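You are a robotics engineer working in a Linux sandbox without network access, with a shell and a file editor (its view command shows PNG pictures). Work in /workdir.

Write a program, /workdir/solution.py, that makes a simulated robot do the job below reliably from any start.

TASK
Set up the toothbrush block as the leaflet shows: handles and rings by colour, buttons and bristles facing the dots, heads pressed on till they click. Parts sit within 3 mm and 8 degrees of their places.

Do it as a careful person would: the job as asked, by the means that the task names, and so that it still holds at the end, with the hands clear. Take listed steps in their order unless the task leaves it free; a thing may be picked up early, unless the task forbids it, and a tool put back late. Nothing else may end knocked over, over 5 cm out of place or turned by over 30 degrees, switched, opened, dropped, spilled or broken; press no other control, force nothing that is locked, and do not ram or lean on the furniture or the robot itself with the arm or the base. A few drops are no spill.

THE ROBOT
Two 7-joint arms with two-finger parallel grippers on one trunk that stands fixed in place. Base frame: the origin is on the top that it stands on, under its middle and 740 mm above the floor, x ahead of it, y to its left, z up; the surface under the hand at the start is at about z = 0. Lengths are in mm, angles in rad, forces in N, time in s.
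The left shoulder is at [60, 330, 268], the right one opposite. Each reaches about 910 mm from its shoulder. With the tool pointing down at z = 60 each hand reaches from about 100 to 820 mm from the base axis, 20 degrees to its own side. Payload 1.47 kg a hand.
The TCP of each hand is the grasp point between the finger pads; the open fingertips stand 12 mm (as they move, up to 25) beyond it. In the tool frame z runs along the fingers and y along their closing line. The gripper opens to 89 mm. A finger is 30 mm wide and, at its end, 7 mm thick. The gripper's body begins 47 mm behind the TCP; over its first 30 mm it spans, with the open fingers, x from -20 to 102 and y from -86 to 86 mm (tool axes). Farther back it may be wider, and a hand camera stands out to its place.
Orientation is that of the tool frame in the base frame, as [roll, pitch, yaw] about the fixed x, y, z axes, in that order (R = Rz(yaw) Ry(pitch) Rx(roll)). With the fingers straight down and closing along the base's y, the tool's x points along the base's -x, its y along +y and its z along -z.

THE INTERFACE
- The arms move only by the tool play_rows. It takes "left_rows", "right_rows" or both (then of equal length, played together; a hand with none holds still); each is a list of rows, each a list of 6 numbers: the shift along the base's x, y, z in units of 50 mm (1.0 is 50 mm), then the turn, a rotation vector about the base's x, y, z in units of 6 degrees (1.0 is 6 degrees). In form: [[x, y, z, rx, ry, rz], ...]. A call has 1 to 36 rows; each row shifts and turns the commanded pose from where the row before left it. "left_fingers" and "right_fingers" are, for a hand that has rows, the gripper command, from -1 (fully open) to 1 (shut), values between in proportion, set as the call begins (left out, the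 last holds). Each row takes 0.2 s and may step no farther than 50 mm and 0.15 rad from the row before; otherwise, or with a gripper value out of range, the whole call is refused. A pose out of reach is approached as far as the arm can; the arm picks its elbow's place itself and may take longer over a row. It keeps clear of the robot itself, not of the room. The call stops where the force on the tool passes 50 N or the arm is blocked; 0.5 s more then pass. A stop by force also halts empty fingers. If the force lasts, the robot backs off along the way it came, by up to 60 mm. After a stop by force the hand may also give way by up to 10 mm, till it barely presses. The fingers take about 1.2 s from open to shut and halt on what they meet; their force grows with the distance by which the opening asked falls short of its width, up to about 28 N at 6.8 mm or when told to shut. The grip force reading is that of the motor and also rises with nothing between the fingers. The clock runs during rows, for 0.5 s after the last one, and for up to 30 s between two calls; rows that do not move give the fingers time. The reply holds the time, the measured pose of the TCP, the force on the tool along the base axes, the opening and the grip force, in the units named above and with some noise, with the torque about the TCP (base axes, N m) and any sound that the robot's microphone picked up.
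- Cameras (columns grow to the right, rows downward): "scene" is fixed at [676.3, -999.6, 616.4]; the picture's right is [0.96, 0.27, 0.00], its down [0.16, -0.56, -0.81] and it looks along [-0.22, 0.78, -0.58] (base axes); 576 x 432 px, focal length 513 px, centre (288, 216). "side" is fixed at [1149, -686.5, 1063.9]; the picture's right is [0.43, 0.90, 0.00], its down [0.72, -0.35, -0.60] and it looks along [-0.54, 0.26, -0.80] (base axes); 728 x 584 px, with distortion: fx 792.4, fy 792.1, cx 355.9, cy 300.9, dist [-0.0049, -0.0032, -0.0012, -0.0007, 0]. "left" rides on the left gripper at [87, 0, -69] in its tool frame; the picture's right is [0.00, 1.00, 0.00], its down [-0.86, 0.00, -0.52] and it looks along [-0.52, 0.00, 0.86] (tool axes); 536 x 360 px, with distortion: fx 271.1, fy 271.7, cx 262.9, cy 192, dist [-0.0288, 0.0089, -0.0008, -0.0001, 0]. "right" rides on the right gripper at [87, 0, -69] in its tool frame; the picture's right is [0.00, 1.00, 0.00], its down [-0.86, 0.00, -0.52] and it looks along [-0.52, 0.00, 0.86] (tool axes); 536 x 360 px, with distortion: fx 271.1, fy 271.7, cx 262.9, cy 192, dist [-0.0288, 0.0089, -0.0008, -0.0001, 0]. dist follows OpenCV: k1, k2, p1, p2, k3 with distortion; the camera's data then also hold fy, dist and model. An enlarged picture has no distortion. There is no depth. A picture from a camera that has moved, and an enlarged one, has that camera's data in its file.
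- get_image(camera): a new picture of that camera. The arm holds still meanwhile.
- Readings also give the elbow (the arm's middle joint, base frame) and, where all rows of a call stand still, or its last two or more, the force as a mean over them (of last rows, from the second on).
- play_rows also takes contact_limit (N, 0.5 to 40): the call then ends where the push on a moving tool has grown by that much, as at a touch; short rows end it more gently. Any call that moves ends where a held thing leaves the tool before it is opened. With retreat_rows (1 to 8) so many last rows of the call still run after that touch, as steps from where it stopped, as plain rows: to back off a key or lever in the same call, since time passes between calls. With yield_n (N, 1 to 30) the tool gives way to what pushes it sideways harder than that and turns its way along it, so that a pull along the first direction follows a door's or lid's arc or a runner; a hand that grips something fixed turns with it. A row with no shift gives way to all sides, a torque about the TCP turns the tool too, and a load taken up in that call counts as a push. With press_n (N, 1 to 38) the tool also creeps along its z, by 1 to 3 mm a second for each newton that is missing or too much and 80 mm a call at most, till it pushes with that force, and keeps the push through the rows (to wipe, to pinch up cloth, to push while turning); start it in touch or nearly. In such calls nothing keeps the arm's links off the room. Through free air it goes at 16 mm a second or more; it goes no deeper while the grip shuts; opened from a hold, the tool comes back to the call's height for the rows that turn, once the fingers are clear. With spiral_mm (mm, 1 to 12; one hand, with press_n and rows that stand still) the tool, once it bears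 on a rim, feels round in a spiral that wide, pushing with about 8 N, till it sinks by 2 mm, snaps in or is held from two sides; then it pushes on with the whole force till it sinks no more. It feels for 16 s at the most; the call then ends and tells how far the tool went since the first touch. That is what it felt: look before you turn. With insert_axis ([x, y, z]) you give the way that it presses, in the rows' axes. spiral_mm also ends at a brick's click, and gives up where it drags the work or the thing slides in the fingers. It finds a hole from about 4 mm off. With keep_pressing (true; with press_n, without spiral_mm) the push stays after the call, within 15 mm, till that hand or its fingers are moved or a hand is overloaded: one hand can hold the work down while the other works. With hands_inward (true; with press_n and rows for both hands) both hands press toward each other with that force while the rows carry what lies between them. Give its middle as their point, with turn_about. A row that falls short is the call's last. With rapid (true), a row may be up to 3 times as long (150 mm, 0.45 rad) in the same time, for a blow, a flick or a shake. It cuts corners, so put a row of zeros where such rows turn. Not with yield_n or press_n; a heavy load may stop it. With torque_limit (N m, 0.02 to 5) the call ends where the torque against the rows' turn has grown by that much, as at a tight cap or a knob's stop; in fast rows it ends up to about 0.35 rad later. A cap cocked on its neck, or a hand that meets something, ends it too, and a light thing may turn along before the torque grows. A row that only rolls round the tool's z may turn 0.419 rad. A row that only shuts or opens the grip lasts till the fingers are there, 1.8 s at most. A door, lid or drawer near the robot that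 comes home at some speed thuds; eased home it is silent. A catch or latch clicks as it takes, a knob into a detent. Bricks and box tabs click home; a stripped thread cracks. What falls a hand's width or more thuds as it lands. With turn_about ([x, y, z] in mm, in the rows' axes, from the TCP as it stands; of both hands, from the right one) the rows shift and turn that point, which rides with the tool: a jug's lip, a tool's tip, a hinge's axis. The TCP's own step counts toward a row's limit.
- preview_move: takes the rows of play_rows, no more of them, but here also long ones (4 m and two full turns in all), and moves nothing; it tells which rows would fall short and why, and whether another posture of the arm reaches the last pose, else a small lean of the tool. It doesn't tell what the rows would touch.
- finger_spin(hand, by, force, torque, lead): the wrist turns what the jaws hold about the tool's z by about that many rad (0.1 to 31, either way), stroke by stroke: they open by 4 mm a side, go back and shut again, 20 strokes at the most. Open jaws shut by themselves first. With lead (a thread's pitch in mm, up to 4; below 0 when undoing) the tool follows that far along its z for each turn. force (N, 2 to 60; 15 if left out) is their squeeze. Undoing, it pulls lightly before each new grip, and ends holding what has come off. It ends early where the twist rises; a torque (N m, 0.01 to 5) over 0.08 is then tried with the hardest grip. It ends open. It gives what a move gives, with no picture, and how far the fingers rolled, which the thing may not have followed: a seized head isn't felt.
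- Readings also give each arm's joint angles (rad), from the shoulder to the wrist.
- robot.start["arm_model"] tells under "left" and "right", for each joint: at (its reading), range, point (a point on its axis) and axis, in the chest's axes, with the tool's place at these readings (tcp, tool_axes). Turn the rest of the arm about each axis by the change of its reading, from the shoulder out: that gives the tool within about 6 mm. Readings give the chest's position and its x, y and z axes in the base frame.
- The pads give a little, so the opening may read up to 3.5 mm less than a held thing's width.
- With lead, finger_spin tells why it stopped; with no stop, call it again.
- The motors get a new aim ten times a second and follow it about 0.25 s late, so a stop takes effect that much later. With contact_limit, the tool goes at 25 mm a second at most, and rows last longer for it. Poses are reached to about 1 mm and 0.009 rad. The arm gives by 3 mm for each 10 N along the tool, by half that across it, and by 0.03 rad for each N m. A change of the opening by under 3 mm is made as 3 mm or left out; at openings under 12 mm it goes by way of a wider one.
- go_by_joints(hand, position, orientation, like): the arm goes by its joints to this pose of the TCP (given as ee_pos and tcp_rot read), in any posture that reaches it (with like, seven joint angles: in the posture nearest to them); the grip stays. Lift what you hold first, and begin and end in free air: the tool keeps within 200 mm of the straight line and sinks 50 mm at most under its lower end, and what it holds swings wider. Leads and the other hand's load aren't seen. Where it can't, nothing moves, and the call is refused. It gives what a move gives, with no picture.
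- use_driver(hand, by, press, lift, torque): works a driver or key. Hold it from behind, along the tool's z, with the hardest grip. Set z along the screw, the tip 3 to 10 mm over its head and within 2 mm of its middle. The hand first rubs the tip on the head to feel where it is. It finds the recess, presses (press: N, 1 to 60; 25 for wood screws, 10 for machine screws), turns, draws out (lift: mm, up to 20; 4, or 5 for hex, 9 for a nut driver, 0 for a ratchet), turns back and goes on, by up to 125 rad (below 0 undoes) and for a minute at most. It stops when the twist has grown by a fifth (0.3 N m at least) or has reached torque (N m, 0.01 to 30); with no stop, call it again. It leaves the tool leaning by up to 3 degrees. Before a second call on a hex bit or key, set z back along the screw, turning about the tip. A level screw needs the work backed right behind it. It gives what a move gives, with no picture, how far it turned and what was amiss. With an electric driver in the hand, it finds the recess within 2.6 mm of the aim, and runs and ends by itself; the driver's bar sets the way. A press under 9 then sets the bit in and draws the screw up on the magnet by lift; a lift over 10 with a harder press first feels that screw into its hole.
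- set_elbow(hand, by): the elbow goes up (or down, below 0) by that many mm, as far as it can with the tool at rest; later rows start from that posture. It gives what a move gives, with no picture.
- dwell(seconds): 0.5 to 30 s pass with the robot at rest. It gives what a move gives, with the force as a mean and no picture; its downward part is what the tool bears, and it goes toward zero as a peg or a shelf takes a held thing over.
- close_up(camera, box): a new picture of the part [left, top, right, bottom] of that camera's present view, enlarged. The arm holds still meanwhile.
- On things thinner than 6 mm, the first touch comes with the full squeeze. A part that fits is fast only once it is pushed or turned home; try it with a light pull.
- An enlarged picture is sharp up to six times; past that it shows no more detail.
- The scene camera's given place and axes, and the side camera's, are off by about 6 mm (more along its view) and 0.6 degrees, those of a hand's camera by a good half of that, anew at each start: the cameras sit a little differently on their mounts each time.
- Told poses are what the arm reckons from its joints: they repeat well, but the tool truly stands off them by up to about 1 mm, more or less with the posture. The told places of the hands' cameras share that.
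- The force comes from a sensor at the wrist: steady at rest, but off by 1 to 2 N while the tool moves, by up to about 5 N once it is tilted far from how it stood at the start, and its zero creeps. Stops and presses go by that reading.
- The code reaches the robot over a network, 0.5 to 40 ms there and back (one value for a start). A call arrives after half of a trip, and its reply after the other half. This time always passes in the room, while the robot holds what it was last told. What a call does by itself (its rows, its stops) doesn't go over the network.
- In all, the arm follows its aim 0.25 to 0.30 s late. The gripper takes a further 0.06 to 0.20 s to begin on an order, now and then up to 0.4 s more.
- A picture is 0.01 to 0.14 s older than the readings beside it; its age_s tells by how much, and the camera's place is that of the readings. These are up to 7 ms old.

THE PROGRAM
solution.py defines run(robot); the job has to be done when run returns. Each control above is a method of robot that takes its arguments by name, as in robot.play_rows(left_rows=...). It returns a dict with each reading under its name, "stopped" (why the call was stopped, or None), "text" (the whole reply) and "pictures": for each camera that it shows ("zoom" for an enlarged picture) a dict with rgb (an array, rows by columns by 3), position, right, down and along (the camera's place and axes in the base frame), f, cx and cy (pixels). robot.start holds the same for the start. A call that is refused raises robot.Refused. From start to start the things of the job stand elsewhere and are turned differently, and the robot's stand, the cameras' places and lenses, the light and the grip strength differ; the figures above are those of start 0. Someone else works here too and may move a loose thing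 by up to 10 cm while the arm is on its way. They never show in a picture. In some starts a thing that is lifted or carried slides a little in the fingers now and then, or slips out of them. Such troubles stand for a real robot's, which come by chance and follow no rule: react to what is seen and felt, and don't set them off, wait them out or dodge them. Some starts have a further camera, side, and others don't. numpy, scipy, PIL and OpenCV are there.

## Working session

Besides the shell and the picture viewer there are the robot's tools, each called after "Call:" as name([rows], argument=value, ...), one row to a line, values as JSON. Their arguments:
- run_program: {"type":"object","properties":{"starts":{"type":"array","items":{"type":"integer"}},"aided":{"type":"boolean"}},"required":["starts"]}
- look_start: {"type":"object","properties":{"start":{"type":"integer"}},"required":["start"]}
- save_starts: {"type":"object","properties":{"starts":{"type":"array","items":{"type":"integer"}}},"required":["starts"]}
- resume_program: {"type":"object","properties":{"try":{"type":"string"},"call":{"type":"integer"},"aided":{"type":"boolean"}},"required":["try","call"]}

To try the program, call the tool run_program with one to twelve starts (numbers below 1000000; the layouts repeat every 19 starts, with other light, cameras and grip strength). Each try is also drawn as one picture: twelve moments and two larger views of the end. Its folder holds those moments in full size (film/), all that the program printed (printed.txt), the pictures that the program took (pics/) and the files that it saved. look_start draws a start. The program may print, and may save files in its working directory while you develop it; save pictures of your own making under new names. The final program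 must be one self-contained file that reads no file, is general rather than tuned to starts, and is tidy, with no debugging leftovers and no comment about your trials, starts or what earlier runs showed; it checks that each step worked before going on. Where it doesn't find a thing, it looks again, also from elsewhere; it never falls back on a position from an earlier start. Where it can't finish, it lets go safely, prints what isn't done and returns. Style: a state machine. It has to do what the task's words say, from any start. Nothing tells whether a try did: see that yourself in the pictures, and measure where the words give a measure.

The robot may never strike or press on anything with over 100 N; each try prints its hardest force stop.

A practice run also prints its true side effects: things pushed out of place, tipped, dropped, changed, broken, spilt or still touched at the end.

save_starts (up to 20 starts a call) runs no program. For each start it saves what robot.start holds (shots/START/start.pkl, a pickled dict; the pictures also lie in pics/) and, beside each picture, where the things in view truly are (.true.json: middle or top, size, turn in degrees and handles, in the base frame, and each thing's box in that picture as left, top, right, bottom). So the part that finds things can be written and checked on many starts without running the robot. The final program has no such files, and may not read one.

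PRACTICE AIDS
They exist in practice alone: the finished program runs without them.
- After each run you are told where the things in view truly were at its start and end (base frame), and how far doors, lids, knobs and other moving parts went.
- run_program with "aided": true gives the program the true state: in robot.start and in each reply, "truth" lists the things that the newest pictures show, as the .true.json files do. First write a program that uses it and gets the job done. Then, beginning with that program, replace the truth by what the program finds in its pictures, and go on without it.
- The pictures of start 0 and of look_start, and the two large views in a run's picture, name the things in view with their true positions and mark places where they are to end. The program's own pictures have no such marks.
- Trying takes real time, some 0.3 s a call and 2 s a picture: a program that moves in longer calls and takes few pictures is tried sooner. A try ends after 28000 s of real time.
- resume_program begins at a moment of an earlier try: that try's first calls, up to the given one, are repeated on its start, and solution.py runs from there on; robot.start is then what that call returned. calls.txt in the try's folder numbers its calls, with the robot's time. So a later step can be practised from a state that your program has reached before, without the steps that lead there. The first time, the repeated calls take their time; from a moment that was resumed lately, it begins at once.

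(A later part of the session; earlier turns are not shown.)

```bash
cd /workdir && cat src/d_motion.py src/f_plan.py
```

```text
# --------------------------------------------------------------------------- moving the arms

CRUISE = 180.0      # fingers and loads pass over loose things at this height


class Arm:
    """One arm: its readings, and the calls that move it."""

    def __init__(self, robot, name):
        self.robot, self.name = robot, name
        chest = frame(robot.start["chest position"])
        chest[:3, :3] = np.array(robot.start["chest axes"]).T
        self.chain = Chain(robot.start["arm_model"][name], chest)
        self.mount = np.eye(4)      # the camera's true pose in its told one
        self.calibrated = False
        self.load = None            # the thing in the fingers
        self.load_pose = None       # its pose in the tool frame
        self.read(robot.start)
        self.rest = self.joints     # the posture in which it waits for the other arm

    def read(self, reply):
        self.reply = reply
        turn = Rotation.from_euler("xyz", reply[self.name + "_tcp_rot"]).as_rotvec()
        self.pose = frame(reply[self.name + "_ee_pos"], turn)
        self.joints = np.array(reply[self.name + "_joint angles"])
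        self.opening = reply[self.name + "_grip_width"]

    def play(self, rows, **options):
        """Plays rows of shifts and turns; tells whether the call was stopped."""
        rows = np.array(rows, float) / np.repeat([50, 6 * DEG], 3)
        self.read(self.robot.play_rows(**{self.name + "_rows": rows.tolist()}, **options))
        return self.reply["stopped"] is not None

    def shift(self, by, turn=(0, 0, 0), step=20.0, **options):
        count = int(np.clip(np.ceil(max(length(by) / step, length(turn) / 0.08)), 1, 36))
        return self.play([np.hstack([by, turn]) / count] * count, **options)

    def move(self, goal, **options):
        """Goes straight to a pose.  A turn too small for the arm to make is left out."""
        turn = turn_between(self.pose, goal)
        return self.shift(goal[:3, 3] - self.pose[:3, 3], turn * (length(turn) > 0.011), **options)

    def glide(self, goal, **options):
        if self.move(goal, **options) or length(goal[:3, 3] - self.pose[:3, 3]) > 4:
            raise Setback(f"the {self.name} hand did not get to its goal ({self.reply['stopped']})")

    def home_in(self, point, goal, within):
        """Nudges the tool till a point of its frame lies at the goal."""
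        for _ in range(5):
            miss = goal - apply(self.pose, point)
            if length(miss) < within:
                break
            self.shift(miss * (1.0 if length(miss) > 1.5 else 0.7))

    def fingers(self, opening):
        order = float(np.clip(1 - 2 * opening / FULL_OPENING, -1, 1))
        self.play([np.zeros(6)], **{self.name + "_fingers": order})

    def swing(self, joints):
        """Goes by the joints, in legs so short that the tool stays near a straight line."""
        legs = int(np.ceil(max(np.abs(joints - self.joints)[:6].max(), 0.01) / 0.9))
        for posture in np.linspace(self.joints, joints, legs + 1)[1:]:
            pose = self.chain.forward(posture)[0][0]
            self.read(self.robot.go_by_joints(
                hand=self.name, position=pose[:3, 3].tolist(), like=posture.tolist(),
                orientation=Rotation.from_matrix(pose[:3, :3]).as_euler("xyz").tolist()))
            if self.reply["stopped"]:
                raise Setback(f"the {self.name} arm was stopped on its way ({self.reply['stopped']})")

    def folded(self, bearing, wrist=0.0):
        """The posture with the hand drawn in, at that angle of the first joint."""
        azimuth = bearing * np.sign(self.chain.axes[0, 2])
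        place = self.chain.shoulder * (1, 1, 0) + (230 * np.cos(azimuth), 230 * np.sin(azimuth), 540)
        joints = self.chain.solve(shifted(tool_down(azimuth), place)[None])[0][0]
        joints[6] = wrist
        return joints

    def postures(self, poses, seed=None):
        """Postures for poses, and which are usable: not stretched, the camera off the forearm."""
        joints, sound = self.chain.solve(poses, seed)
        return joints, sound & (joints[:, 3] > 0.68) & (joints[:, 5] < 2.35) & (np.abs(joints[:, 4]) < 2.2)

    def link_balls(self, joints):
        """Spheres (n, m, 4) round upper arm, forearm and wrist."""
        points = self.chain.forward(joints)[1]
        shoulder, elbow, wrist = points[:, 1], points[:, 3], points[:, 4]
        middles = [(shoulder + elbow) / 2, elbow] + [elbow + part * (wrist - elbow) for part in (0.25, 0.5, 0.75, 1)]
        radii = np.broadcast_to(np.array([100.0, 100, 90, 80, 75, 75])[:, None], (len(points), 6, 1))
        return np.concatenate([np.stack(middles, 1), radii], 2)

    def column(self):
        return post(68, 0, 330, *self.chain.shoulder[:2])

    def solids(self, joints):
        """The whole arm in a posture, as the other arm has to keep off it."""
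        tool = self.chain.forward(joints)[0][0]
        hand = [box((-58, 45), (-90, 90), (-290, 26)), box((45, 115), (-18, 18), (-130, -62))]
        return ([self.column(), post(118, 150, 345, *self.chain.shoulder[:2])] + [solid.at(tool) for solid in hand]
                + [Solid(frame(ball[:3]), (0, 0, 0), pad=ball[3]) for ball in self.link_balls(joints)[0]])


def carried(poses, balls):
    """Spheres (m, 4) of a moving frame, at each of its poses (n, 4, 4)."""
    middles = balls[:, :3] @ np.swapaxes(poses[:, :3, :3], 1, 2) + poses[:, None, :3, 3]
    return np.concatenate([middles, np.broadcast_to(balls[:, 3:], (*middles.shape[:2], 1))], 2)


def gaps(balls, solids):
    """The least gap between each set of spheres (n, m, 4) and the solids, up to 50 mm."""
    least = np.full(len(balls), 50.0)
    middles = balls[..., :3].mean(1)
    reach = (length(balls[..., :3] - middles[:, None]) + balls[..., 3]).max(1, initial=0)
    for solid in solids:
        near = np.flatnonzero(solid.distance(middles) - reach < least)
        if len(near):
            least[near] = np.minimum(least[near], (solid.distance(balls[near, :, :3]) - balls[near, :, 3]).min(1))
    return least


class Room:
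    """Everything that an arm has to keep off, and the ways round it."""

    BEARINGS = circle(1, 0, 24)

    def __init__(self, arms, things):
        self.arms, self.things = arms, things
        self.limits = np.full(len(self.BEARINGS), np.inf)

    def other(self, arm):
        return self.arms[1 - self.arms.index(arm)]

    def fence(self, leaflet):
        """A wall may stand right behind the leaflet: the arms go no farther that way than it or their own sweep."""
        taken = np.vstack([apply(leaflet.pose, rectangle((-210, 210), (-96, 96), 0, 96))]
                          + [circle(235, 0, 24, *arm.chain.shoulder[:2]) for arm in self.arms])
        behind = self.BEARINGS @ leaflet.pose[:3, 1] > np.cos(25 * DEG)
        self.limits = np.where(behind, (taken @ self.BEARINGS.T).max(0), np.inf)

    def solids(self, arm, without=(), now=False):
        """What an arm has to keep off: now, or once the other arm has gone to rest."""
        other = self.other(arm)
        return (POLE + [arm.column()] + other.solids(other.joints if now else other.rest)
                + [solid for thing in self.things if thing not in without for solid in thing.solids()])

    def clearance(self, arm, joints, hand, solids):
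        """The least gap that the arm, with the spheres of its hand, keeps in each posture."""
        sets = carried(arm.chain.forward(joints)[0], hand), arm.link_balls(joints)
        ends = np.concatenate([sets[0][:, ::3], sets[1]], 1)
        to_wall = (self.limits - ends[..., :3] @ self.BEARINGS.T - ends[..., 3:]).min((1, 2), initial=50)
        apart = [solid for solid in solids if length((solid.pose[:3, 3] - arm.chain.shoulder)[:2]) > 1]
        return np.minimum(np.minimum(gaps(sets[0], solids), gaps(sets[1], apart)), to_wall + 15)

    def hand_balls(self, arm):
        balls = [BODY_BALLS, finger_balls(arm.opening)]
        if arm.load:
            balls.append(carried(arm.load_pose[None], arm.load.kind.balls())[0])
        return np.vstack(balls)

    def stations(self, arm, tools):
        """Postures for tool poses, and which of them the arm can take up with room to spare."""
        postures, usable = arm.postures(tools)
        usable[usable] = self.clearance(arm, postures[usable], self.hand_balls(arm), self.solids(arm, [arm.load])) > 22
        return postures, usable

    def route(self, arm, goal):
        """The shortest clear way to a posture, high over the loose things, as a list of postures; or None."""
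        hand, ends = self.hand_balls(arm), np.array([arm.joints, goal])
        solids = self.solids(arm, [arm.load], now=True) + [box((-2000, 2000), (-2000, 2000), (-100, CRUISE - 20))]
        detours = [up * UP + aside for up in (60, 140, 240) for aside in [np.zeros(3), *circle(100, 0, 6)]]
        stops = []
        for joints in np.linspace(*ends, 3):
            pose = arm.chain.forward(joints)[0][0]
            postures, usable = arm.postures(np.array([shifted(pose, detour) for detour in detours]), joints)
            stops += [*postures[usable], arm.folded(joints[0], joints[6]), arm.folded(joints[0])]
        stops = np.vstack([ends, np.array(stops)[self.clearance(arm, np.array(stops), hand, solids) > 18]])
        at_ends = self.clearance(arm, ends, hand, solids)

        @functools.cache
        def free(a, b):
            line = np.linspace(stops[a], stops[b], 3 + int(np.abs(stops[a] - stops[b]).max() / 0.04))
            allowed = np.minimum(18, (at_ends - 2 + 20 * np.abs(line[:, None] - ends)[..., :6].max(2)).min(1))
            return np.all(self.clearance(arm, line, hand, solids) > allowed)

        efforts = 0.3 + length(stops[:, None, :6] - stops[:, :6])
        while (onward := dijkstra(efforts.T, indices=1, return_predecessors=True)[1])[0] >= 0:
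            way = [0]
            while way[-1] != 1 and free(way[-1], onward[way[-1]]):
                way.append(onward[way[-1]])
            if way[-1] == 1:
                return stops[way[1:]]
            efforts[way[-1], onward[way[-1]]] = np.inf
        return None

    def follow(self, arm, goal):
        """Takes an arm to a posture; tells whether there was a way."""
        route = self.route(arm, goal) if np.abs(goal - arm.joints).max() > 0.02 else []
        try:
            for joints in [] if route is None else route:
                arm.swing(joints)
        except arm.robot.Refused:
            return False
        return route is not None

    def travel(self, arm, *goals):
        """Takes an arm to the first of the postures that it can get to, once the other has gone to rest."""
        other = self.other(arm)
        if np.abs(other.rest - other.joints).max() > 0.15 and not self.follow(other, other.rest):
            if not (self.follow(arm, arm.rest) and self.follow(other, other.rest)):
                raise Setback("the arms stand in each other's way")
        if not any(self.follow(arm, goal) for goal in goals):
            raise Setback(f"the {arm.name} arm finds no clear way")

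    def choose_rests(self):
        """Each arm is to wait folded, turned as far from the things as it can."""
        places = np.array([thing.pose[:3, 3] for thing in self.things
                           if thing.pose is not None and thing.kind is not LEAFLET] + [np.zeros(3)])
        for arm in self.arms:
            best = -np.inf
            for way in (-1, 1):
                bearings = np.arange(arm.joints[0], way * 2.4, way * 0.1)
                postures = np.array([arm.folded(bearing) for bearing in [arm.joints[0], *bearings]])
                clear = self.clearance(arm, postures, self.hand_balls(arm), self.solids(arm)) > 20
                for joints in postures[np.logical_and.accumulate(clear)]:
                    spare = length((arm.chain.forward(joints)[0][0, :3, 3] - places)[:, :2]).min()
                    if min(spare, 340) > best:
                        best, arm.rest = min(spare, 340), joints


# --------------------------------------------------------------------------- planning grips

@dataclass
class Plan:
    cost: float
    arm: Arm
    hold: Hold
    grip: np.ndarray        # the tool's pose in the part's frame
    over_part: np.ndarray   # the postures from which the hand goes straight down
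    over_goal: np.ndarray
    base: Thing             # None where the part is only set down on the table, to be taken anew
    seat: np.ndarray        # the part's goal in the frame of that base

    @property
    def goal(self):
        return self.base.pose @ self.seat if self.base else self.seat

    @property
    def opening(self):
        return self.hold.width + FINGER_PLAY


FINGER_PLAY, LIFT_OFF = 9.0, 20.0
AZIMUTHS = np.arange(0, 360, 10) * DEG
LEANS = np.array([0, 12, -12, 24, -24, 35, -35, 45, -45, 55, -55]) * DEG
MOST_LEAN = 58 * DEG


class Planner:
    """Chooses grips that leave room for the hand both where a part is and where it goes."""

    def __init__(self, room):
        self.room = room
        self.failed = []    # plans that did not work; like ones are put last

    def descents(self, arm, tools, opening, rise, floor, watched, without, beside=(), slant=0.0):
        """What it costs to go down to each tool pose, and the postures to start from.

        The fingers have to stay over the floor, and the camera should see the watched points.
        The fingers may enclose the solids named as beside them.  With a slant, the way comes
        from the side to which the hand leans, and only its last part is straight down.
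        """
        def on_the_way(poses, height):
            return shifted(poses, height * UP - slant * max(height - LIFT_OFF, 0) * unit(poses[:, :3, 2] * (1, 1, 0)))

        solids, fingers = self.room.solids(arm, without), finger_balls(opening)
        taller = [solid for solid in solids if solid.pose[2, 3] + np.abs(solid.pose[2, :3]) @ solid.half > floor + 1]
        tips, body = carried(tools, fingers), carried(tools, BODY_BALLS)
        spare = np.where((tips[..., 2] - tips[..., 3]).min(1) > floor + 0.9, 50.0, 0.0)
        spare = np.minimum.reduce([spare, (body[..., 2] - body[..., 3]).min(1), 10 * gaps(body, beside)])
        for height in np.cumsum([0, 6, 7, 8, 10, 12, 14, 16, 18, 20, 22, 24, 26]):
            still = spare > 1
            poses = on_the_way(tools[still], min(height, rise))
            spare[still] = np.minimum.reduce([spare[still], gaps(carried(poses, fingers), taller),
                                              gaps(carried(poses, BODY_BALLS), taller) - 2])
        costs, postures, still = np.full(len(tools), np.inf), np.zeros((len(tools), 7)), spare > 1
        if still.any():
            low, usable = arm.postures(tools[still])
            high, also = arm.postures(on_the_way(tools[still], rise), low)
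            usable &= also & (np.abs(high - low).max(1) < 0.9)
            for joints in (low, high):
                usable &= self.room.clearance(arm, joints, BODY_BALLS, taller) > 3
            strain = 2 * np.maximum(np.abs(low[:, 6]) - 2.2, 0) + 2 * np.maximum(0.95 - high[:, 3], 0) + 0.05 * np.abs(low[:, 6])
            unseen = 1 - in_sight(raised(tools[still], 30), watched, taller, opening).mean(1)
            tried = sum(np.exp(-2 * length(high - posture) ** 2) for plan in self.failed if plan.arm is arm
                        for posture in (plan.over_part, plan.over_goal))
            costs[still] = np.where(usable, 10 / np.minimum(spare[still], 25) + strain + 2 * unseen + tried, np.inf)
            postures[still] = high
        return costs, postures

    def stack(self, base):
        """The things on one toothbrush."""
        return [thing for thing in self.room.things if thing.base and thing.pose is not None
                and base.kind is not BLOCK and length((thing.pose - base.pose)[:2, 3]) < 8]

    def picks(self, arm, part):
        """Ways to take a part, the plainest first: a cost, the hold, the grips' lean and azimuths, the descents."""
        tilt, floor = tilt_of(part.pose), part.lowest(part.pose)
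        slants = [0.0, 0.6] if part.corners()[:, 2].max() < 40 else [0.0]
        if np.sin(tilt) < 0.14:
            fans = [(AZIMUTHS, np.pi * round(tilt / np.pi))]
        else:
            fans = [(azimuth_of(part.pose[2:3, :3]), -tilt), (azimuth_of(-part.pose[2:3, :3]), tilt)]
        choices = itertools.product(enumerate(part.kind.holds), LEANS, fans)
        choices = [(0.4 * rank + 1.5 * (abs(lean) + abs(lean + own)) + lean ** 2 + (lean + own) ** 2, hold, wrapped(lean + own), azimuths)
                   for (rank, hold), lean, (azimuths, own) in choices]
        for cost, hold, lean, azimuths in sorted(choices, key=lambda choice: choice[0]):
            if hold.side is not None:
                azimuths = azimuths[np.abs(wrapped(azimuths - hold.side, np.pi)) < (5 + 15 * (len(fans) > 1)) * DEG]
            for slant in slants * (len(azimuths) > 0):
                costs, postures = self.descents(
                    arm, part.pose @ hold.grips(azimuths, lean), hold.width + FINGER_PLAY, max(CRUISE - floor, 45),
                    floor, part.corners(), self.stack(part), part.solids(), slant)
                if np.isfinite(costs).any():
                    yield cost, hold, lean, azimuths, costs + 3 * slant, postures

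    def to_seat(self, arm, part):
        """The best plan that takes a part straight to its place, or None."""
        seat, best = raised(part.seat, CLICK_TRAVEL * (part.kind is HEAD)), None
        goal = part.base.pose @ seat
        mouth = apply(goal, circle(part.kind.solids[0].half[0], part.kind.lead, 8))
        for cost, hold, lean, azimuths, pick_costs, over_part in self.picks(arm, part):
            if best and best.cost < cost + 0.8:
                break
            if abs(lean) > MOST_LEAN:
                continue
            others = azimuths[0] + AZIMUTHS
            costs, over_goal = self.descents(arm, goal @ hold.grips(others, lean), hold.width + FINGER_PLAY,
                                             max(CRUISE - goal[2, 3], part.kind.lead + 30), goal[2, 3], mouth,
                                             [part, *self.stack(part.base)])
            turns = others - azimuths[:, None]
            alike = np.abs(wrapped(turns, part.kind.period or 10 * DEG)) < DEG
            total = np.where(alike, cost + pick_costs[:, None] + costs, np.inf)
            i, j = np.unravel_index(total.argmin(), total.shape)
            if total[i, j] < (best.cost if best else np.inf):
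                best = Plan(total[i, j], arm, hold, hold.grips(azimuths, lean)[i], over_part[i], over_goal[j],
                            part.base, spun(seat, turns[i, j]))
        return best

    def to_table(self, arm, part, spots):
        """A plan that sets a part down at one of the spots, upright or nearer to that than it is, or None."""
        picks = sorted(itertools.islice(self.picks(arm, part), 40), key=lambda pick: pick[0] + pick[4].min())
        tilts = np.array([0, 20, 40] if part.kind is RING else [0, 90] if tilt_of(part.pose) > 1 else [0]) * DEG
        for tilt, (cost, hold, lean, azimuths, pick_costs, over_part), spot in itertools.product(tilts, picks, spots):
            if abs(abs(lean) - tilt) > MOST_LEAN:
                continue
            i = pick_costs.argmin()
            grip = hold.grips(azimuths, lean)[i]
            goals = np.array([tool_down(azimuth, lean - np.sign(lean) * tilt) for azimuth in AZIMUTHS]) @ inverse(grip)
            middles = goals[:, :3, 3] + goals[:, :3, 2] * part.kind.height / 2
            goals = shifted(goals, (spot - middles) * (1, 1, 0) - UP * part.lowest(goals[0]))
            costs, over_goal = self.descents(arm, goals @ grip, hold.width + FINGER_PLAY, CRUISE, 0, spot[None], [part])
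            for j in np.argsort(costs)[:np.isfinite(costs).sum():3]:
                if tilt < 1 or any(abs(pick[2]) < MOST_LEAN for pick in self.picks(arm, replace(part, pose=goals[j]))):
                    return Plan(cost + pick_costs[i] + costs[j] + 5, arm, hold, grip, over_part[i], over_goal[j],
                                None, goals[j])
        return None

    def free_spots(self, part, block, leaflet):
        """Clear places on the table to both sides of the block, in easy reach of the arm that is nearer to it."""
        arm = min(self.room.arms, key=lambda arm: length(block.middle() - arm.chain.shoulder))
        along = [(x, y, 0) for x in range(-330, 331, 30) for y in range(-120, 121, 30)]
        spots = apply(upright(*block.pose[:2, 3], 8, yaw_of(leaflet.pose)), along)
        room = np.min([solid.distance(spots) for solid in self.room.solids(arm, [part])], 0)
        reach = length((spots - arm.chain.shoulder)[:, :2])
        worth = np.minimum(room, 95) - 0.1 * length(spots - part.middle()) - np.maximum(np.abs(reach - 420) - 150, 0)
        chosen = []
        for spot in spots[room > 40][np.argsort(-worth[room > 40])]:
            if all(length(spot - other) > 80 for other in chosen):
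                chosen.append(spot)
        return chosen[:4]

    def to_press(self, arm, head):
        """The tool's pose with its palm on a head that is home, and the posture over it."""
        top = apply(head.base.pose @ head.seat, UP * (HEAD.height - PALM))
        tools = np.array([shifted(tool_down(azimuth), top) for azimuth in AZIMUTHS])
        costs, postures = self.descents(arm, tools, PRESS_OPENING, 115, BLOCK_TOP, head.corners(), self.stack(head.base))
        if not np.isfinite(costs).any():
            raise Setback("there is no room to press the head on")
        return tools[costs.argmin()], postures[costs.argmin()]
```

```bash
cd /workdir && cat x_dev.py dg.py dev.py sim.py ed.py build.sh pr.sh
```

```text
import pickle, traceback, sys
TRUTH={}; LOG=[]; CALLS=[0]; T0=time.time()
def nearest_truth(thing,pose):
    key=thing.name.split()[-1]
    c=[t for L in TRUTH.values() for t in L if t['name'].endswith(key) and (key not in('handle','ring') or t['name'].startswith(thing.colour))]
    return min(c,key=lambda t:length(np.array(t['centre'])-apply(pose,UP*thing.kind.height/2))) if c else None
def terr(thing,pose):
    t=nearest_truth(thing,pose); m=apply(pose,(0,-1.*(thing.kind is HEAD),thing.kind.height/2))
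    if t is None: return '@%s y%.1f t%.1f'%(' '.join('%.1f'%x for x in m),yaw_of(pose)/DEG,tilt_of(pose)/DEG)
    return 'err %s y%.1f t%.1f/%s'%(' '.join('%.1f'%x for x in m-t['centre']), wrapped(yaw_of(pose)-t['yaw']*DEG,thing.kind.period or 1e-9)/DEG, tilt_of(pose)/DEG,t['tilt'])
class Spy:
    def __init__(s,r): s.r=r; s.start=r.start; s.Refused=r.Refused; s.note(r.start)
    def note(s,rep):
        for n in {t['name'] for t in rep.get('truth',())}: TRUTH[n]=[t for t in rep['truth'] if t['name']==n]
    def __getattr__(s,n):
        def f(**k):
            rep=getattr(s.r,n)(**k); s.note(rep); CALLS[0]+=1
            if 'clock' in rep:
                h=k.get('hand') or ('left' if 'left_rows' in k else 'right')
                x={a[:70]:str(b)[:90] for a,b in rep.items() if not a.startswith(('left_','right_','chest','stopped')) and 'allow' not in a and a not in('text','truth','pictures','clock')}
                if x or rep['stopped'] or 'press_n' in k or k.get(h+'_fingers')==1:
                    print('    #%d'%CALLS[0],sys._getframe(3).f_code.co_name,{a:b for a,b in k.items() if a in('contact_limit','press_n')} or '',rep[h+'_ee_pos'],'F',rep[h+'_wrist_force'],'w',rep[h+'_grip_width'],(rep['stopped'] or '').replace('the force on the tool changed by as much as was asked','TOUCH').split('; the commanded')[0],x or '')
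            return rep
        return f
def slim(v):
    return {k:x for k,x in v.__dict__.items() if k not in('tones','paints','fingers')}|{'fingers':[f.__dict__ for f in v.fingers]}
def spy_fit(fn):
    def g(thing,pose,views,blockers=(),ways=ON_TABLE,reach=8.,*a,**k):
        f=fn(thing,pose,views,blockers,ways,reach,*a,**k); by=sys._getframe(1).f_code.co_name
        if by not in('recognise','spot_large','calibrate') and sys._getframe(2).f_code.co_name!='recognise':
            LOG.append(dict(name=thing.name,colour=thing.colour,by=by,pose=pose,views=[slim(v) for v in views],blockers=[b.__dict__ for b in blockers],ways=ways,reach=reach,out=f.pose,truth=nearest_truth(thing,f.pose)))
            print('  [%d] #%d'%(len(LOG)-1,CALLS[0]),by,thing.name.replace("brush's ",''),len(views),'p%.2f s%.2f sh%.2f'%(f.painted,f.sharp,f.share),'d',*(f.pose-pose)[:3,3].round(1),terr(thing,f.pose))
        return f
    return g
fit=spy_fit(fit); recognise=spy_fit(recognise)
def spy_state(n):
    fn=getattr(Job,n)
    def g(self):
        print(n.upper(),self.part.name if self.part else '','#%d'%CALLS[0],'%ds'%(time.time()-T0)); r=fn(self)
        if n=='make_plan' and self.plan:
            p=self.plan; print('  plan',p.arm.name,'%.1f'%p.cost,tuple(p.hold.__dict__.values()),'lean %.0f'%(180-tilt_of(p.grip)/DEG),p.over_part.round(1),p.over_goal.round(1),'' if p.base else 'RELAY %s'%p.goal[:3,3].round())
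        if n=='measure' and self.part and self.part.pose is not None and length((self.part.base.pose@self.part.seat-self.part.pose)[:3,3])<30:
            P=inverse(self.part.base.pose@self.part.seat)@self.part.pose; print('  seat',P[:3,3].round(1),'y%.1f'%(yaw_of(P)/DEG),r)
        return r
    setattr(Job,n,g)
for st in State:
    if st.value: spy_state(st.value)
def run(robot):
    try: Job(Spy(robot)).run()
    except Exception: print(traceback.format_exc())
    pickle.dump(LOG,open('log.pkl','wb')); print(' '*3000)
import sys,re,glob
for r in sorted(sum((glob.glob('runs/'+a) for a in sys.argv[1:] if a[0]!='-'),[])):
    print('==',r); out=[]; last=None; sets=0
    for l in open(r+'/printed.txt'):
        l=l.rstrip().replace("brush's ",'')
        m=re.search(r'\] #\d+ (\w+) (.*?) (\d) p(\S+) s(\S+) sh(\S+) d (\S+) (\S+) (\S+) (err (\S+) (\S+) (\S+) y(\S+))?',l)
        if m:
            if m[1]=='spot_parts' or '-f' not in sys.argv: continue
            bad=float(m[4])+float(m[5])<1.0 or (m[10] and (m[1]!='measure' or m[3]!='1') and max(abs(float(m[i])) for i in(11,12,13))>1.5) or (m[1] in('see_load','touch_up') and max(abs(float(m[i])) for i in(7,8,9))>2)
            if bad: out.append('\n  '+l.strip()+'\n')
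        elif l.startswith('MAKE_PLAN'): w=l.split(); out.append('| '+''.join(x[:2] for x in w[1:-2])+w[-2])
        elif l.startswith('  plan'): w=l.split(); out.append(w[1][0].upper()+w[2]+'/'+re.search(r'lean (\S+)',l)[1]+('RELAY' if 'RELAY' in l else ''))
        elif l.startswith('  seat'): out.append(re.sub(r' +',' ',l[7:]).replace('State.MEASURE','').replace('State.',''))
        elif 'heard' in l: out.append(re.search(r"'heard': '(.*?)'",l)[1]+(re.search(r"press_n': (\d+)",l) or ' @')[1])
        elif re.match(r'[A-Z]+:|Not done|The block|\w+Error',l):
            sets+=1
            if sets<8 or not l.split()[0].isupper(): out.append('\n  !'+l[:170]+'\n')
        if sets>=8 and out and not out[-1].startswith('\n  !'): out.pop()
    print(re.sub(r'\n *\n','\n',' '.join(out)).rstrip())
import glob,time,sys,os
for _f in sorted(glob.glob('/workdir/src/[a-y]_*.py')): exec(compile(open(_f).read(),_f,'exec'))
from truth import *
from rect import hcat,vcat,rect
KN={'block':BLOCK,'handle':HANDLE,'ring':RING,'head':HEAD,'cover':COVER,'tube':TUBE,'beaker':BEAKER,'leaflet':LEAFLET}
def tthing(t):
    k=KN[t['name'].split()[-1]]; c=t['name'].split()[0]
    P=upright(*t['centre'][:2],t['centre'][2]-t['size'][2]/2,t['yaw']*DEG)
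    if k is HEAD: P=P@frame((0,1,0))
    return Thing(t['name'],k,c,pose=P)
def draw(view,items,txt='',sc=1):
    im=cv2.resize(view.rgb,None,fx=sc,fy=sc,interpolation=cv2.INTER_AREA if sc<1 else cv2.INTER_CUBIC)
    for th,P,*bl in items:
        o=Outline(th,P,view,bl[0] if bl else ())
        for p,b in zip(o.pixels,o.bounding): cv2.circle(im,tuple((((p+.5)*sc-.5)*8).round().astype(int).tolist()),5,(255,0,0) if b else (0,0,255),-1,cv2.LINE_AA,3)
    cv2.putText(im,txt,(2,12),0,.42,(255,255,255),3); cv2.putText(im,txt,(2,12),0,.42,(0,0,0),1)
    return im
def perr(P,Q): return (P[:3,3]-Q[:3,3]).round(1).tolist(), round(float(wrapped(yaw_of(P)-yaw_of(Q))/DEG),1)
def mkview(d):
    v=View.__new__(View); v.__dict__.update(d); v.fingers=[Solid(**f) for f in d['fingers']]; return v
def load(run):
    L=pickle.load(open(f'/workdir/runs/{run}/log.pkl','rb'))
    for e in L:
        e['views']=[mkview(v) for v in e['views']]; e['blockers']=[Solid(**b) for b in e['blockers']]
        e['thing']=Thing(e['name'],KN.get(e['name'].split()[-1],RACK),e['colour'])
    return L
def show(L,idx,out='pics/m.png',cols=3,key='out',sc=1):
    ims=[draw(v,[(L[i]['thing'],L[i][key],L[i]['blockers'])],f"{i} {L[i]['name']}",sc) for i in idx for v in L[i]['views']]
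    vcat([hcat(ims[i:i+cols]) for i in range(0,len(ims),cols)],out)
def finals(L): return [i for i,e in enumerate(L) if len(e['views'])>1 and (i+1==len(L) or len(L[i+1]['views'])==1)]
def crop(e,v,P,c,r,px=380,txt=''):
    p=v.project(apply(P,c)); R=r*v.scale(apply(P,c)); sc=px/2/R
    M=np.array([[sc,0,px/2-p[0]*sc],[0,sc,px/2-p[1]*sc]]); im=cv2.warpAffine(v.rgb,M,(px,px),flags=cv2.INTER_CUBIC)
    o=Outline(e['thing'],P,v,())
    for q,b in zip(o.pixels,o.bounding): cv2.circle(im,tuple((((q-p)*sc+px/2)*8).round().astype(int).tolist()),6,(255,0,0) if b else (0,0,255),-1,cv2.LINE_AA,3)
    cv2.putText(im,txt,(2,12),0,.42,(0,0,0),1); return im
def wides(run):
    out=[]
    for f in sorted(glob.glob(f'/workdir/runs/{run}/pics/*.png')):
        if f.endswith(('left.png','right.png')):
            d=json.load(open(f[:-4]+'.json')); d['rgb']=cv2.imread(f)[...,::-1]; v=View(d,opening=89); v.file=f; out.append(v)
    return out
from dev import *
import types,traceback
class Fake:
    class Refused(Exception): pass
    def __init__(s,n): s.start=start(n)
def setj(arm,j): arm.joints=np.array(j); arm.pose=arm.chain.forward(j)[0][0]
def swing(self,j): setj(self,j); LEGS[0]+=1
LEGS=[0]; Arm.swing=swing
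def setup(n,cal0=True):
    job=Job(Fake(n)); T=max((truth(n),truth((n+19)%38)),key=len); used=[]
    for th in [job.block,job.leaflet,*job.parts]:
        key=th.name.split()[-1]
        c=[t for t in T if t['name'].endswith(key) and t not in used and (key not in('handle','ring') or t['name'].startswith(th.colour))]
        if not c: print(n,'missing',th.name); continue
        t=c[0]; used.append(t); th.pose=tthing(t).pose
        if key=='leaflet': th.pose[2,3]=0
        elif key!='block': th.pose=settled(th,th.pose)
    if n%19==7: job.parts[3].pose=np.load('ring7.npy')
    a,b=[h.pose[:3,3] for h in job.heads]
    G=[upright(*p[:2],0,azimuth_of(q-p)) for p,q in((a,b),(b,a))]
    job.rack.pose=min(G,key=lambda P:abs(wrapped(yaw_of(P)-yaw_of(job.leaflet.pose))))
    for arm in job.arms:
        setj(arm,arm.chain.solve(raised(arm.pose,350-arm.pose[2,3])[None])[0][0])
    job.room.fence(job.leaflet); job.room.choose_rests()
    def cal(arm,block):
        vs=[]
        for _ in range(4): job.eyes.face(arm,block,vs,elevation=68*DEG); vs.append(eye(arm))
        arm.calibrated=True
    job.eyes.calibrate=cal
    if cal0: job.take_up(job.block)
    return job
def eye(arm): return types.SimpleNamespace(eye=(arm.pose@LENS)[:3,3])
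def look(job,part):
    job.eyes.face(job.arm,part); v=eye(job.arm); s=[]
    s.append(in_sight(job.arm.pose[None],part.corners(),job.room.solids(job.arm,[part]),89).mean())
    job.eyes.face(job.arm,part,[v]); w=eye(job.arm)
    s.append(in_sight(job.arm.pose[None],part.corners(),job.room.solids(job.arm,[part]),89).mean())
    ang=np.arccos(unit(v.eye-part.middle())@unit(w.eye-part.middle()))/DEG
    return '' if min(s)>.45 and ang>30 else '(look %.1f %.0f)'%(min(s),ang)
def lift(job,arm):
    tops=[CRUISE]+[p.corners()[:,2].max()+25 for p in job.parts if p.pose is not None]
    rise=max(tops)+6-carried(arm.pose[None],finger_balls(arm.opening))[0][:,2].min()
    setj(arm,arm.chain.solve(raised(arm.pose,max(rise,0))[None],arm.joints)[0][0]); arm.opening=89
def do(job,part):
    out=''
    for k in range(5):
        job.part=part; job.take_up(part,part.base); out+=look(job,part)
        job.make_plan(); p=job.plan; arm=p.arm
        out+='%s%d/%.0f/%.1f'%(arm.name[0].upper(),[h is p.hold for h in part.kind.holds].index(True),180-tilt_of(p.grip)/DEG,p.cost)
        job.room.travel(arm,p.over_part); arm.opening=p.hold.width; arm.load,arm.load_pose=part,inverse(p.grip)
        job.room.travel(arm,p.over_goal); arm.load=None; part.pose=p.goal
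        setj(arm,arm.chain.solve((p.goal@p.grip)[None],arm.joints)[0][0]); arm.opening=p.opening; lift(job,arm)
        if p.base: break
        out+='>'
    else: raise Setback('endless '+out)
    out+=look(job,part)
    if part.kind is HEAD:
        home,over=job.planner.to_press(arm,part); job.room.travel(arm,over); part.pose=part.base.pose@part.seat
    part.done=True
    return out
if __name__=='__main__':
    for n in map(int,sys.argv[1:]):
        t=time.time(); job=setup(n); o=[]
        for part in job.parts:
            if part.pose is None: part.pose=part.base.pose@part.seat; continue
            try: o.append(do(job,part))
            except Setback as e:
                o.append('FAIL[%s: %s @%s]'%(part.name,e,'/'.join(f.name for f in traceback.extract_tb(e.__traceback__)[2:-1])))
                part.pose=part.base.pose@part.seat; part.done=True
                for a in job.arms: a.load=None; a.opening=89; setj(a,a.rest)
        print(n,' '.join(o),'%ds'%(time.time()-t),flush=True)
def names(job,arm,now=True):
    o=job.room.other(arm)
    return [('pole%d'%i,s) for i,s in enumerate(POLE)]+[('col',arm.column())]+[('other%d'%i,s) for i,s in enumerate(o.solids(o.joints if now else o.rest))]+[(t.name,s) for t in job.room.things if t is not arm.load for s in t.solids()]
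def why(job,arm,goal):
    self=job.room
    print(arm.name,arm.joints.round(2),goal.round(2),arm.pose[:3,3].round(),arm.chain.forward(goal)[0][0,:3,3].round())
    line=np.linspace(arm.joints,goal,9); h=self.hand_balls(arm)
    print(' wall',self.clearance(arm,line,h,[]).round())
    for n,s in names(job,arm)+[('floor',box((-2000,2000),(-2000,2000),(-100,160)))]:
        c=self.clearance(arm,line,h,[s])
        if (c<self.clearance(arm,line,h,[])).any() and c.min()<20: print(' ',n,c.round())
def sub(f,a,b,n=1):
    import glob
    f=glob.glob('/workdir/src/%s*'%f)[0] if len(f)==1 else f
    s=open(f).read(); assert s.count(a)>=1,(f,a); assert n==0 or s.count(a)==1,('many',f,a); open(f,'w').write(s.replace(a,b))

def cut(f,a,b,new):
    import glob
    f=glob.glob('/workdir/src/%s*'%f)[0]; s=open(f).read(); i=s.index(a); j=s.index(b,i) if b else len(s)
    open(f,'w').write(s[:i]+new+s[j:])
cd /workdir; cat src/[a-y]_*.py $1 > solution.py; python3 -c "import solution"
# pr.sh run pattern-start nlines
awk -v p="$2" 'f||$0~p{f=1;print}' runs/$1/printed.txt | grep -v '^ *$' | grep -v spot_part | cut -c1-${4:-190} | head -${3:-40}
```

```bash
cd /workdir && sh pr.sh 016_start9 "MAKE_PLAN teal brush's head" 60 170; echo; sh pr.sh 016_start11 "MAKE_PLAN teal brush's head" 60 170
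```

```text
MAKE_PLAN teal brush's head #190 467s
  plan left 2.3 (9, 15, 5, 0, None) lean 0 [ 1.3 -0.7  0.   2.7  0.   1.1 -0.3] [ 0.6 -0.5  0.   2.6  0.   1.1  1.7] 
PICK teal brush's head #190 468s
  [59] #193 touch_up teal head 1 p0.85 s0.76 sh1.00 d -0.0 -0.5 0.0 err -0.1 0.6 0.3 y-0.9 t0.0/0
  [60] #195 touch_up teal head 1 p0.79 s0.78 sh1.00 d -0.3 -0.0 0.0 err -0.4 0.6 0.3 y-0.9 t0.0/0
    #204 pick  [145.1, 59.9, 37.4] F [0.1, -0.1, 0.3] w 14.5  
PLACE teal brush's head #206 488s
  [61] #210 see_load teal head 2 p0.68 s0.86 sh0.37 d -0.0 -0.0 -0.8 err 0.4 0.1 -0.4 y-0.4 t0.4/0
  [62] #210 see_load teal handle 2 p0.75 s0.81 sh0.43 d 1.1 -0.2 0.0 err 0.6 -0.3 0.0 y-0.1 t0.0/0
  [63] #213 see_load teal head 2 p0.71 s0.87 sh0.39 d 0.2 -0.1 0.1 err 0.9 -0.4 -0.6 y-0.4 t0.3/0
  [64] #213 see_load teal handle 2 p0.78 s0.84 sh0.36 d 0.2 -0.3 0.0 err 0.8 -0.6 0.0 y-0.1 t0.0/0
    #215 insert {'contact_limit': 4} [317.3, 151.8, 186.3] F [0.2, -0.4, 1.0] w 14.5 stopped in row 16 (left hand): TOUCH 
MEASURE teal brush's head #219 509s
  [65] #221 measure teal head 1 p0.83 s0.43 sh1.00 d 2.5 7.4 -0.0 err 0.8 1.8 -1.4 y-89.7 t0.7/9
  [66] #223 measure teal head 2 p0.57 s0.38 sh1.00 d 2.1 2.2 4.1 err 2.5 3.8 2.7 y-89.9 t1.5/9
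  seat [ 9.9  1.8 17.8] y-106.8 State.PLAN
MAKE_PLAN teal brush's head #223 516s
  plan left 1.9 (9, 15, 5, 0, None) lean 0 [ 0.6 -0.6  0.   2.5  0.   1.2 -1.4] [ 0.6 -0.5  0.   2.6  0.   1.1  0.5] 
PICK teal brush's head #223 517s
  [67] #226 touch_up teal head 1 p0.60 s0.37 sh0.92 d -3.8 -1.4 0.0 err -1.2 2.3 2.7 y-89.9 t0.0/9
  [68] #228 touch_up teal head 1 p0.64 s0.33 sh0.96 d -0.4 0.7 0.0 err -1.6 3.0 2.7 y-89.9 t0.0/9
    #236 pick  [317.1, 160.4, 190.5] F [0.0, -0.2, 0.2] w 13.6  
PLACE teal brush's head #238 532s
  [69] #242 see_load teal head 2 p0.51 s0.52 sh0.82 d -0.3 -2.5 -15.5 err -2.2 -3.2 -13.9 y-97.1 t0.0/9
  [70] #242 see_load teal handle 2 p0.86 s0.89 sh0.32 d -0.8 0.0 0.0 err 0.0 0.4 0.0 y-0.1 t0.0/0
  [71] #245 see_load teal head 2 p0.56 s0.60 sh0.71 d -0.0 0.6 3.4 err -1.6 -2.0 -9.5 y-97.1 t0.2/9
  [72] #245 see_load teal handle 2 p0.88 s0.90 sh0.31 d -0.3 -0.1 0.0 err -0.3 0.4 0.0 y-0.1 t0.0/0
MEASURE teal brush's head #255 557s
  [73] #257 measure teal head 1 p0.45 s0.35 sh0.90 d 16.8 -6.9 0.0 err -89.9 23.5 179.7 y131.0 t1.4/88
MEASURE: the teal brush's head is not where it was expected
RECOVER teal brush's head #257 560s
REVIEW teal brush's head #259 561s
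  [74] #260 confirm block 1 p0.87 s0.85 sh0.78 d 0.2 0.2 0.0 err -0.5 0.9 0.0 y-0.4 t0.0/0
  [75] #261 confirm teal handle 1 p0.83 s0.81 sh0.67 d 0.2 0.1 0.0 err -0.1 0.4 0.0 y0.6 t0.0/0
  [76] #262 confirm pink handle 1 p0.86 s0.66 sh0.74 d 0.5 0.2 0.0 err -0.5 0.3 0.0 y1.0 t0.0/0
  [77] #263 confirm teal ring 1 p0.72 s0.96 sh0.88 d 0.1 -0.9 0.0 err -0.3 -0.1 0.6 y0.0 t0.0/0
  [78] #264 confirm pink ring 1 p0.65 s0.92 sh0.84 d -0.1 0.1 0.0 err -0.3 -0.4 0.2 y-0.0 t0.0/0
  [79] #265 confirm pink head 1 p0.52 s0.69 sh1.00 d -0.0 -0.8 0.0 err 0.0 0.9 0.3 y0.1 t0.0/0
  [80] #266 confirm teal cover 1 p0.98 s0.76 sh1.00 d -0.9 -1.0 -0.0 err 0.4 0.3 -0.0 y-0.0 t0.0/0
  [81] #268 confirm pink cover 1 p0.87 s0.86 sh1.00 d -1.9 -0.5 0.0 err -0.4 1.4 -0.0 y0.0 t0.0/0
  [82] #271 confirm tube 1 p0.90 s0.53 sh1.00 d -0.7 -0.5 0.0 err 0.2 -0.6 0.0 y-0.7 t0.0/0
  [83] #285 confirm beaker 1 p0.89 s0.89 sh1.00 d -0.5 -0.4 -0.1 err -0.5 0.4 -0.6 y-0.0 t0.0/0
SURVEY teal brush's head #285 596s
  [84] #291 confirm teal head 1 p0.29 s0.14 sh1.00 d 2.1 -4.0 0.0 err 139.5 50.1 143.7 y-142.0 t0.2/0
  [85] #293 confirm teal head 1 p0.48 s0.30 sh1.00 d -4.2 -2.6 0.0 err 133.2 51.6 143.7 y-142.2 t0.2/0
  [86] #295 confirm teal head 1 p0.33 s0.15 sh1.00 d 0.4 -2.1 0.0 err 137.8 52.1 143.7 y-142.2 t0.2/0
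  [87] #296 confirm teal head 1 p0.29 s0.26 sh0.96 d -0.7 4.3 0.0 err 135.8 59.0 134.8 y-141.9 t0.0/0
  [88] #298 confirm teal head 1 p0.16 s0.17 sh1.00 d -0.2 -1.8 -0.0 err 136.3 53.0 134.8 y-142.1 t0.0/0
  [89] #300 confirm teal head 1 p0.23 s0.26 sh0.99 d 2.3 -2.3 -0.0 err 138.8 52.5 134.8 y-142.8 t0.0/0
MEASURE teal brush's head #307 646s
  [92] #311 measure teal head 1 p0.89 s0.91 sh1.00 d 0.1 0.1 -1.1 err -1.4 1.1 -1.5 y1.1 t87.9/88
  [93] #313 measure teal head 2 p0.92 s0.89 sh1.00 d 1.1 -0.2 2.0 err -0.3 0.8 0.2 y8.8 t88.5/88
MAKE_PLAN teal brush's head #313 657s
  plan left 10.0 (9, 15, 5, 0, None) lean 76 [ 0.5 -0.2  0.   2.4 -0.   0.8  0.1] [ 0.4 -0.1  0.   2.2 -0.2  0.9  1. ] RELAY [526. 193.  10.]
PICK teal brush's head #313 698s
  [94] #316 touch_up teal head 1 p0.92 s0.84 sh1.00 d 0.1 -0.0 0.0 err -0.2 0.7 0.2 y8.8 t88.5/88
  [95] #318 touch_up teal head 1 p0.89 s0.85 sh1.00 d -0.3 -0.9 0.0 err -0.5 -0.1 0.2 y8.8 t88.5/88
    #325 pick  [441.5, 110.6, 28.0] F [0.2, -0.3, 0.3] w 14.7  
PLACE teal brush's head #327 729s
  [96] #331 see_load teal head 2 p0.82 s0.69 sh0.91 d 0.8 -1.4 0.0 err 0.5 -0.7 0.6 y8.4 t90.2/90

MAKE_PLAN teal brush's head #200 487s
  plan right 2.2 (9, 15, 5, 0, None) lean 0 [-0.2 -0.3  0.   2.4  0.   1.   1.2] [ 0.3 -0.5  0.   2.5  0.   1.1 -1.2] 
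PICK teal brush's head #200 488s
  [71] #203 touch_up teal head 1 p0.96 s0.86 sh1.00 d 0.3 -0.2 0.0 err -0.5 -0.4 0.3 y-1.6 t0.0/0
  [72] #205 touch_up teal head 1 p0.97 s0.85 sh1.00 d -0.2 -0.0 0.0 err -0.7 -0.4 0.3 y-1.6 t0.0/0
    #209 pick  [434.4, -420.0, 38.3] F [0.3, 0.3, 0.7] w 13.9  
PLACE teal brush's head #211 506s
  [73] #215 see_load teal head 2 p0.43 s0.81 sh0.47 d 0.1 -0.1 0.2 err 0.6 -0.0 -0.0 y-0.8 t0.2/0
  [74] #215 see_load teal handle 2 p0.71 s0.92 sh0.38 d 0.6 0.0 0.0 err -0.5 -0.3 -0.0 y0.3 t0.0/0
  [75] #218 see_load teal head 2 p0.50 s0.79 sh0.48 d -0.1 -0.0 -0.4 err 0.2 0.1 -0.5 y-0.8 t0.2/0
  [76] #218 see_load teal handle 2 p0.81 s1.00 sh0.25 d -0.1 0.1 0.0 err -0.6 -0.2 -0.0 y0.3 t0.0/0
    #224 insert {'contact_limit': 4} [373.7, -249.5, 187.3] F [0.3, 0.3, 1.0] w 13.9 stopped in row 15 (right hand): TOUCH 
MEASURE teal brush's head #228 531s
  [77] #230 measure teal head 1 p0.49 s0.71 sh1.00 d -0.4 0.2 -0.0 err -0.0 -0.4 0.1 y-0.5 t0.6/0
  [78] #232 measure teal head 2 p0.63 s0.77 sh1.00 d -0.0 0.3 -0.2 err -0.0 0.0 -0.1 y0.4 t0.5/0
  seat [ 0.1 -0.4 14.1] y1.2 State.PRESS
PRESS teal brush's head #232 537s
  [79] #235 touch_up teal head 1 p0.60 s0.66 sh1.00 d -0.3 -0.4 0.0 err -0.3 -0.4 -0.1 y0.4 t0.0/0
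    #238 press {'contact_limit': 3} [374.2, -249.2, 180.8] F [0.2, 0.3, 1.2] w 31.9 stopped in row 10 (right hand): TOUCH 
    #239 g {'press_n': 12} [375.8, -249.0, 173.1] F [0.0, 0.2, 10.2] w 31.9  
    #246 press {'contact_limit': 3} [372.6, -249.8, 173.3] F [0.1, 0.4, 1.7] w 31.9 stopped in row 3 (right hand): TOUCH 
    #247 g {'press_n': 20} [377.1, -248.1, 171.2] F [0.2, 0.4, 20.0] w 31.9  
    #252 press {'contact_limit': 3} [374.0, -249.0, 171.8] F [0.1, 0.3, 2.5] w 31.9 stopped in row 3 (right hand): TOUCH 
    #253 g {'press_n': 27} [379.6, -247.5, 166.1] F [-0.5, 0.1, 25.6] w 31.9  {'heard': 'snap'}
MEASURE teal brush's head #258 571s
  [80] #260 measure teal head 1 p0.60 s0.89 sh1.00 d -0.4 0.6 0.0 err -0.5 -0.0 -0.2 y0.1 t0.6/1
  [81] #262 measure teal head 2 p0.63 s0.85 sh1.00 d 0.3 -0.1 0.6 err -0.1 -0.1 0.4 y0.1 t0.7/1
  seat [ 0.1 -0.2  0.5] y0.8 State.MEASURE
MEASURE teal brush's head #262 579s
  [82] #265 measure pink head 1 p0.97 s0.82 sh1.00 d -0.4 0.5 0.0 err -0.5 -0.4 0.3 y-2.9 t0.5/0
  [83] #267 measure pink head 2 p0.67 s0.80 sh1.00 d -0.2 0.1 0.1 err -0.6 -0.3 0.5 y1.2 t0.7/0
MAKE_PLAN pink brush's head #267 586s
  plan right 2.2 (9, 15, 5, 0, None) lean 0 [-0.2 -0.4  0.   2.5  0.   1.1 -2.2] [ 0.4 -0.7  0.   2.6  0.   1.2  0.8] 
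PICK pink brush's head #267 587s
  [84] #270 touch_up pink head 1 p0.89 s0.67 sh1.00 d -0.0 -0.1 0.0 err -0.6 -0.4 0.3 y1.2 t0.0/0
  [85] #272 touch_up pink head 1 p0.89 s0.71 sh1.00 d 0.0 0.0 0.0 err -0.6 -0.4 0.3 y1.2 t0.0/0
    #279 pick  [399.6, -384.8, 38.1] F [0.2, 0.4, 0.3] w 14.4  
PLACE pink brush's head #281 606s
  [86] #286 see_load pink head 2 p0.28 s0.80 sh0.39 d -0.3 -0.7 0.9 err 0.6 -0.3 0.3 y1.3 t0.3/0
  [87] #286 see_load pink handle 2 p0.60 s0.82 sh0.40 d -0.3 0.1 0.0 err -0.8 -0.6 0.0 y0.3 t0.0/0
  [88] #289 see_load pink head 2 p0.29 s0.89 sh0.39 d -0.0 -0.0 -0.6 err 0.5 -0.8 -0.0 y1.5 t0.3/0
  [89] #289 see_load pink handle 2 p0.64 s0.75 sh0.24 d 0.8 -0.2 0.0 err -0.1 -0.8 0.0 y0.3 t0.0/0
    #291 insert {'contact_limit': 4} [319.7, -219.8, 186.5] F [0.2, 0.5, 0.5] w 14.4 stopped in row 14 (right hand): TOUCH 
MEASURE pink brush's head #295 632s
  [90] #297 measure pink head 1 p0.65 s0.80 sh1.00 d -0.7 -0.0 -0.0 err -0.0 -0.9 1.0 y-0.4 t1.2/0
  [91] #300 measure pink head 2 p0.62 s0.72 sh1.00 d -0.1 0.3 -0.5 err -0.3 -0.5 0.5 y-2.3 t1.2/0
  seat [ 0.9  0.  13.7] y-3.5 State.PLAN
MAKE_PLAN pink brush's head #300 640s
  plan right 0.8 (9, 15, 5, 0, None) lean 0 [ 0.4 -0.7  0.   2.6  0.   1.2  0.3] [ 0.4 -0.7  0.   2.6  0.   1.2  0.2] 
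PICK pink brush's head #300 640s
  [92] #304 touch_up pink head 1 p0.73 s0.70 sh1.00 d -0.0 -0.4 0.0 err -0.3 -0.9 0.5 y-2.3 t0.0/0
  [93] #306 touch_up pink head 1 p0.75 s0.65 sh1.00 d 0.8 0.4 0.0 err 0.5 -0.5 0.5 y-2.3 t0.0/0
    #314 pick  [318.8, -220.2, 186.2] F [0.5, 0.6, 0.6] w 14.9  
PLACE pink brush's head #316 660s
  [94] #320 see_load pink head 2 p0.49 s0.87 sh0.39 d 0.1 -0.7 0.5 err 0.8 -0.8 0.4 y-1.9 t0.1/1
  [95] #320 see_load pink handle 2 p0.71 s0.80 sh0.41 d -0.3 0.5 0.0 err -0.3 -0.3 0.0 y0.3 t0.0/0
  [96] #323 see_load pink head 2 p0.48 s0.81 sh0.39 d -0.0 0.1 -0.2 err 1.1 -0.4 0.7 y-1.9 t0.1/0
  [97] #323 see_load pink handle 2 p0.75 s0.77 sh0.34 d -0.0 -0.1 0.0 err -0.3 -0.3 0.0 y0.3 t0.0/0
    #324 insert {'contact_limit': 4} [318.6, -218.9, 186.2] F [0.2, 0.3, 0.5] w 14.9 stopped in row 14 (right hand): TOUCH 
MEASURE pink brush's head #328 679s
```

```bash
cd /workdir && grep -n "measure pink ring\|seat \[" runs/016_start1/printed.txt | cut -c1-150 | head -24; grep -h "measure .* ring 2" runs/016_*/printed.txt runs/014_*/printed.txt | cut -c1-140 | awk '{print $4,$7,$8,$9,$15,$16,$17,$19}' | head -70 | column -c 200
```

```text
38:  seat [-0.2 -0.8  0. ] y1.9 State.MEASURE
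59:  seat [-0.4  0.6  0. ] y-0.7 State.MEASURE
78:  seat [ 0.2  0.3 -0.4] y-9.7 State.MEASURE
80:  [49] #186 measure pink ring 1 p1.00 s0.95 sh1.00 d 0.7 2.8 0.0 err -0.8 -0.1 0.0 y0.0 t2.6/0
81:  [50] #188 measure pink ring 2 p1.00 s0.94 sh1.00 d 0.3 -0.4 0.7 err -0.5 -0.4 0.7 y-0.0 t2.7/0
106:  [67] #249 measure pink ring 1 p0.74 s0.76 sh0.93 d 1.3 -1.3 0.1 err 186.9 264.7 139.0 y-0.0 t14.2/0
107:  [68] #251 measure pink ring 2 p0.78 s0.78 sh0.89 d -1.1 0.9 -2.3 err 185.8 265.7 136.7 y-0.0 t13.9/0
108:  seat [-0.2  1.1 -2.2] y-0.6 State.PLAN
140:  seat [0.4 0.6 0. ] y0.8 State.MEASURE
142:  [88] #320 measure pink ring 1 p0.84 s0.58 sh0.78 d -3.9 -0.0 -0.0 err 182.4 266.2 137.9 y0.0 t12.1/0
143:  [89] #322 measure pink ring 2 p1.00 s0.59 sh0.68 d 1.6 -1.0 -3.4 err 184.2 264.8 134.6 y0.0 t4.4/0
160:  [101] #363 measure pink ring 1 p1.00 s0.69 sh0.64 d -0.5 -0.0 0.0 err 185.4 264.7 134.7 y-0.0 t3.6/0
161:  [102] #365 measure pink ring 2 p1.00 s0.74 sh0.69 d -0.4 0.2 0.1 err 185.1 264.8 134.8 y0.0 t5.8/0
178:  [114] #404 measure pink ring 1 p1.00 s0.63 sh0.65 d -1.0 -0.5 0.0 err 184.8 265.8 134.8 y0.0 t3.2/0
179:  [115] #406 measure pink ring 2 p1.00 s0.63 sh0.66 d 0.3 0.3 0.1 err 185.3 266.0 134.9 y-0.0 t6.0/0
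196:  [127] #445 measure pink ring 1 p1.00 s0.63 sh0.65 d -1.3 -0.1 0.0 err 184.8 265.9 135.0 y0.0 t3.4/0
197:  [128] #447 measure pink ring 2 p1.00 s0.58 sh0.65 d 0.2 0.2 0.2 err 185.4 265.9 135.1 y0.0 t6.3/0
198:  seat [-0.9 -0.1 -3.9] y128.2 State.PLAN
230:  seat [0.9 1.1 0. ] y0.7 State.MEASURE
232:  [148] #516 measure pink ring 1 p1.00 s0.88 sh0.66 d -1.1 -0.0 0.0 err 186.0 264.8 135.6 y0.0 t3.7/0
233:  [149] #518 measure pink ring 2 p1.00 s0.47 sh0.67 d -1.1 -0.0 -0.8 err 185.0 264.8 134.8 y-0.0 t6.2/0
250:  [161] #557 measure pink ring 1 p1.00 s0.71 sh0.66 d -0.5 -0.1 0.0 err 185.3 265.0 134.8 y0.0 t3.9/0
251:  [162] #559 measure pink ring 2 p1.00 s0.56 sh0.69 d -0.3 -0.1 0.3 err 185.1 264.9 135.1 y-0.0 t6.2/0
252:  seat [-0.5 -0.  -3.9] y128.6 State.PLANbash: column: command not found
```

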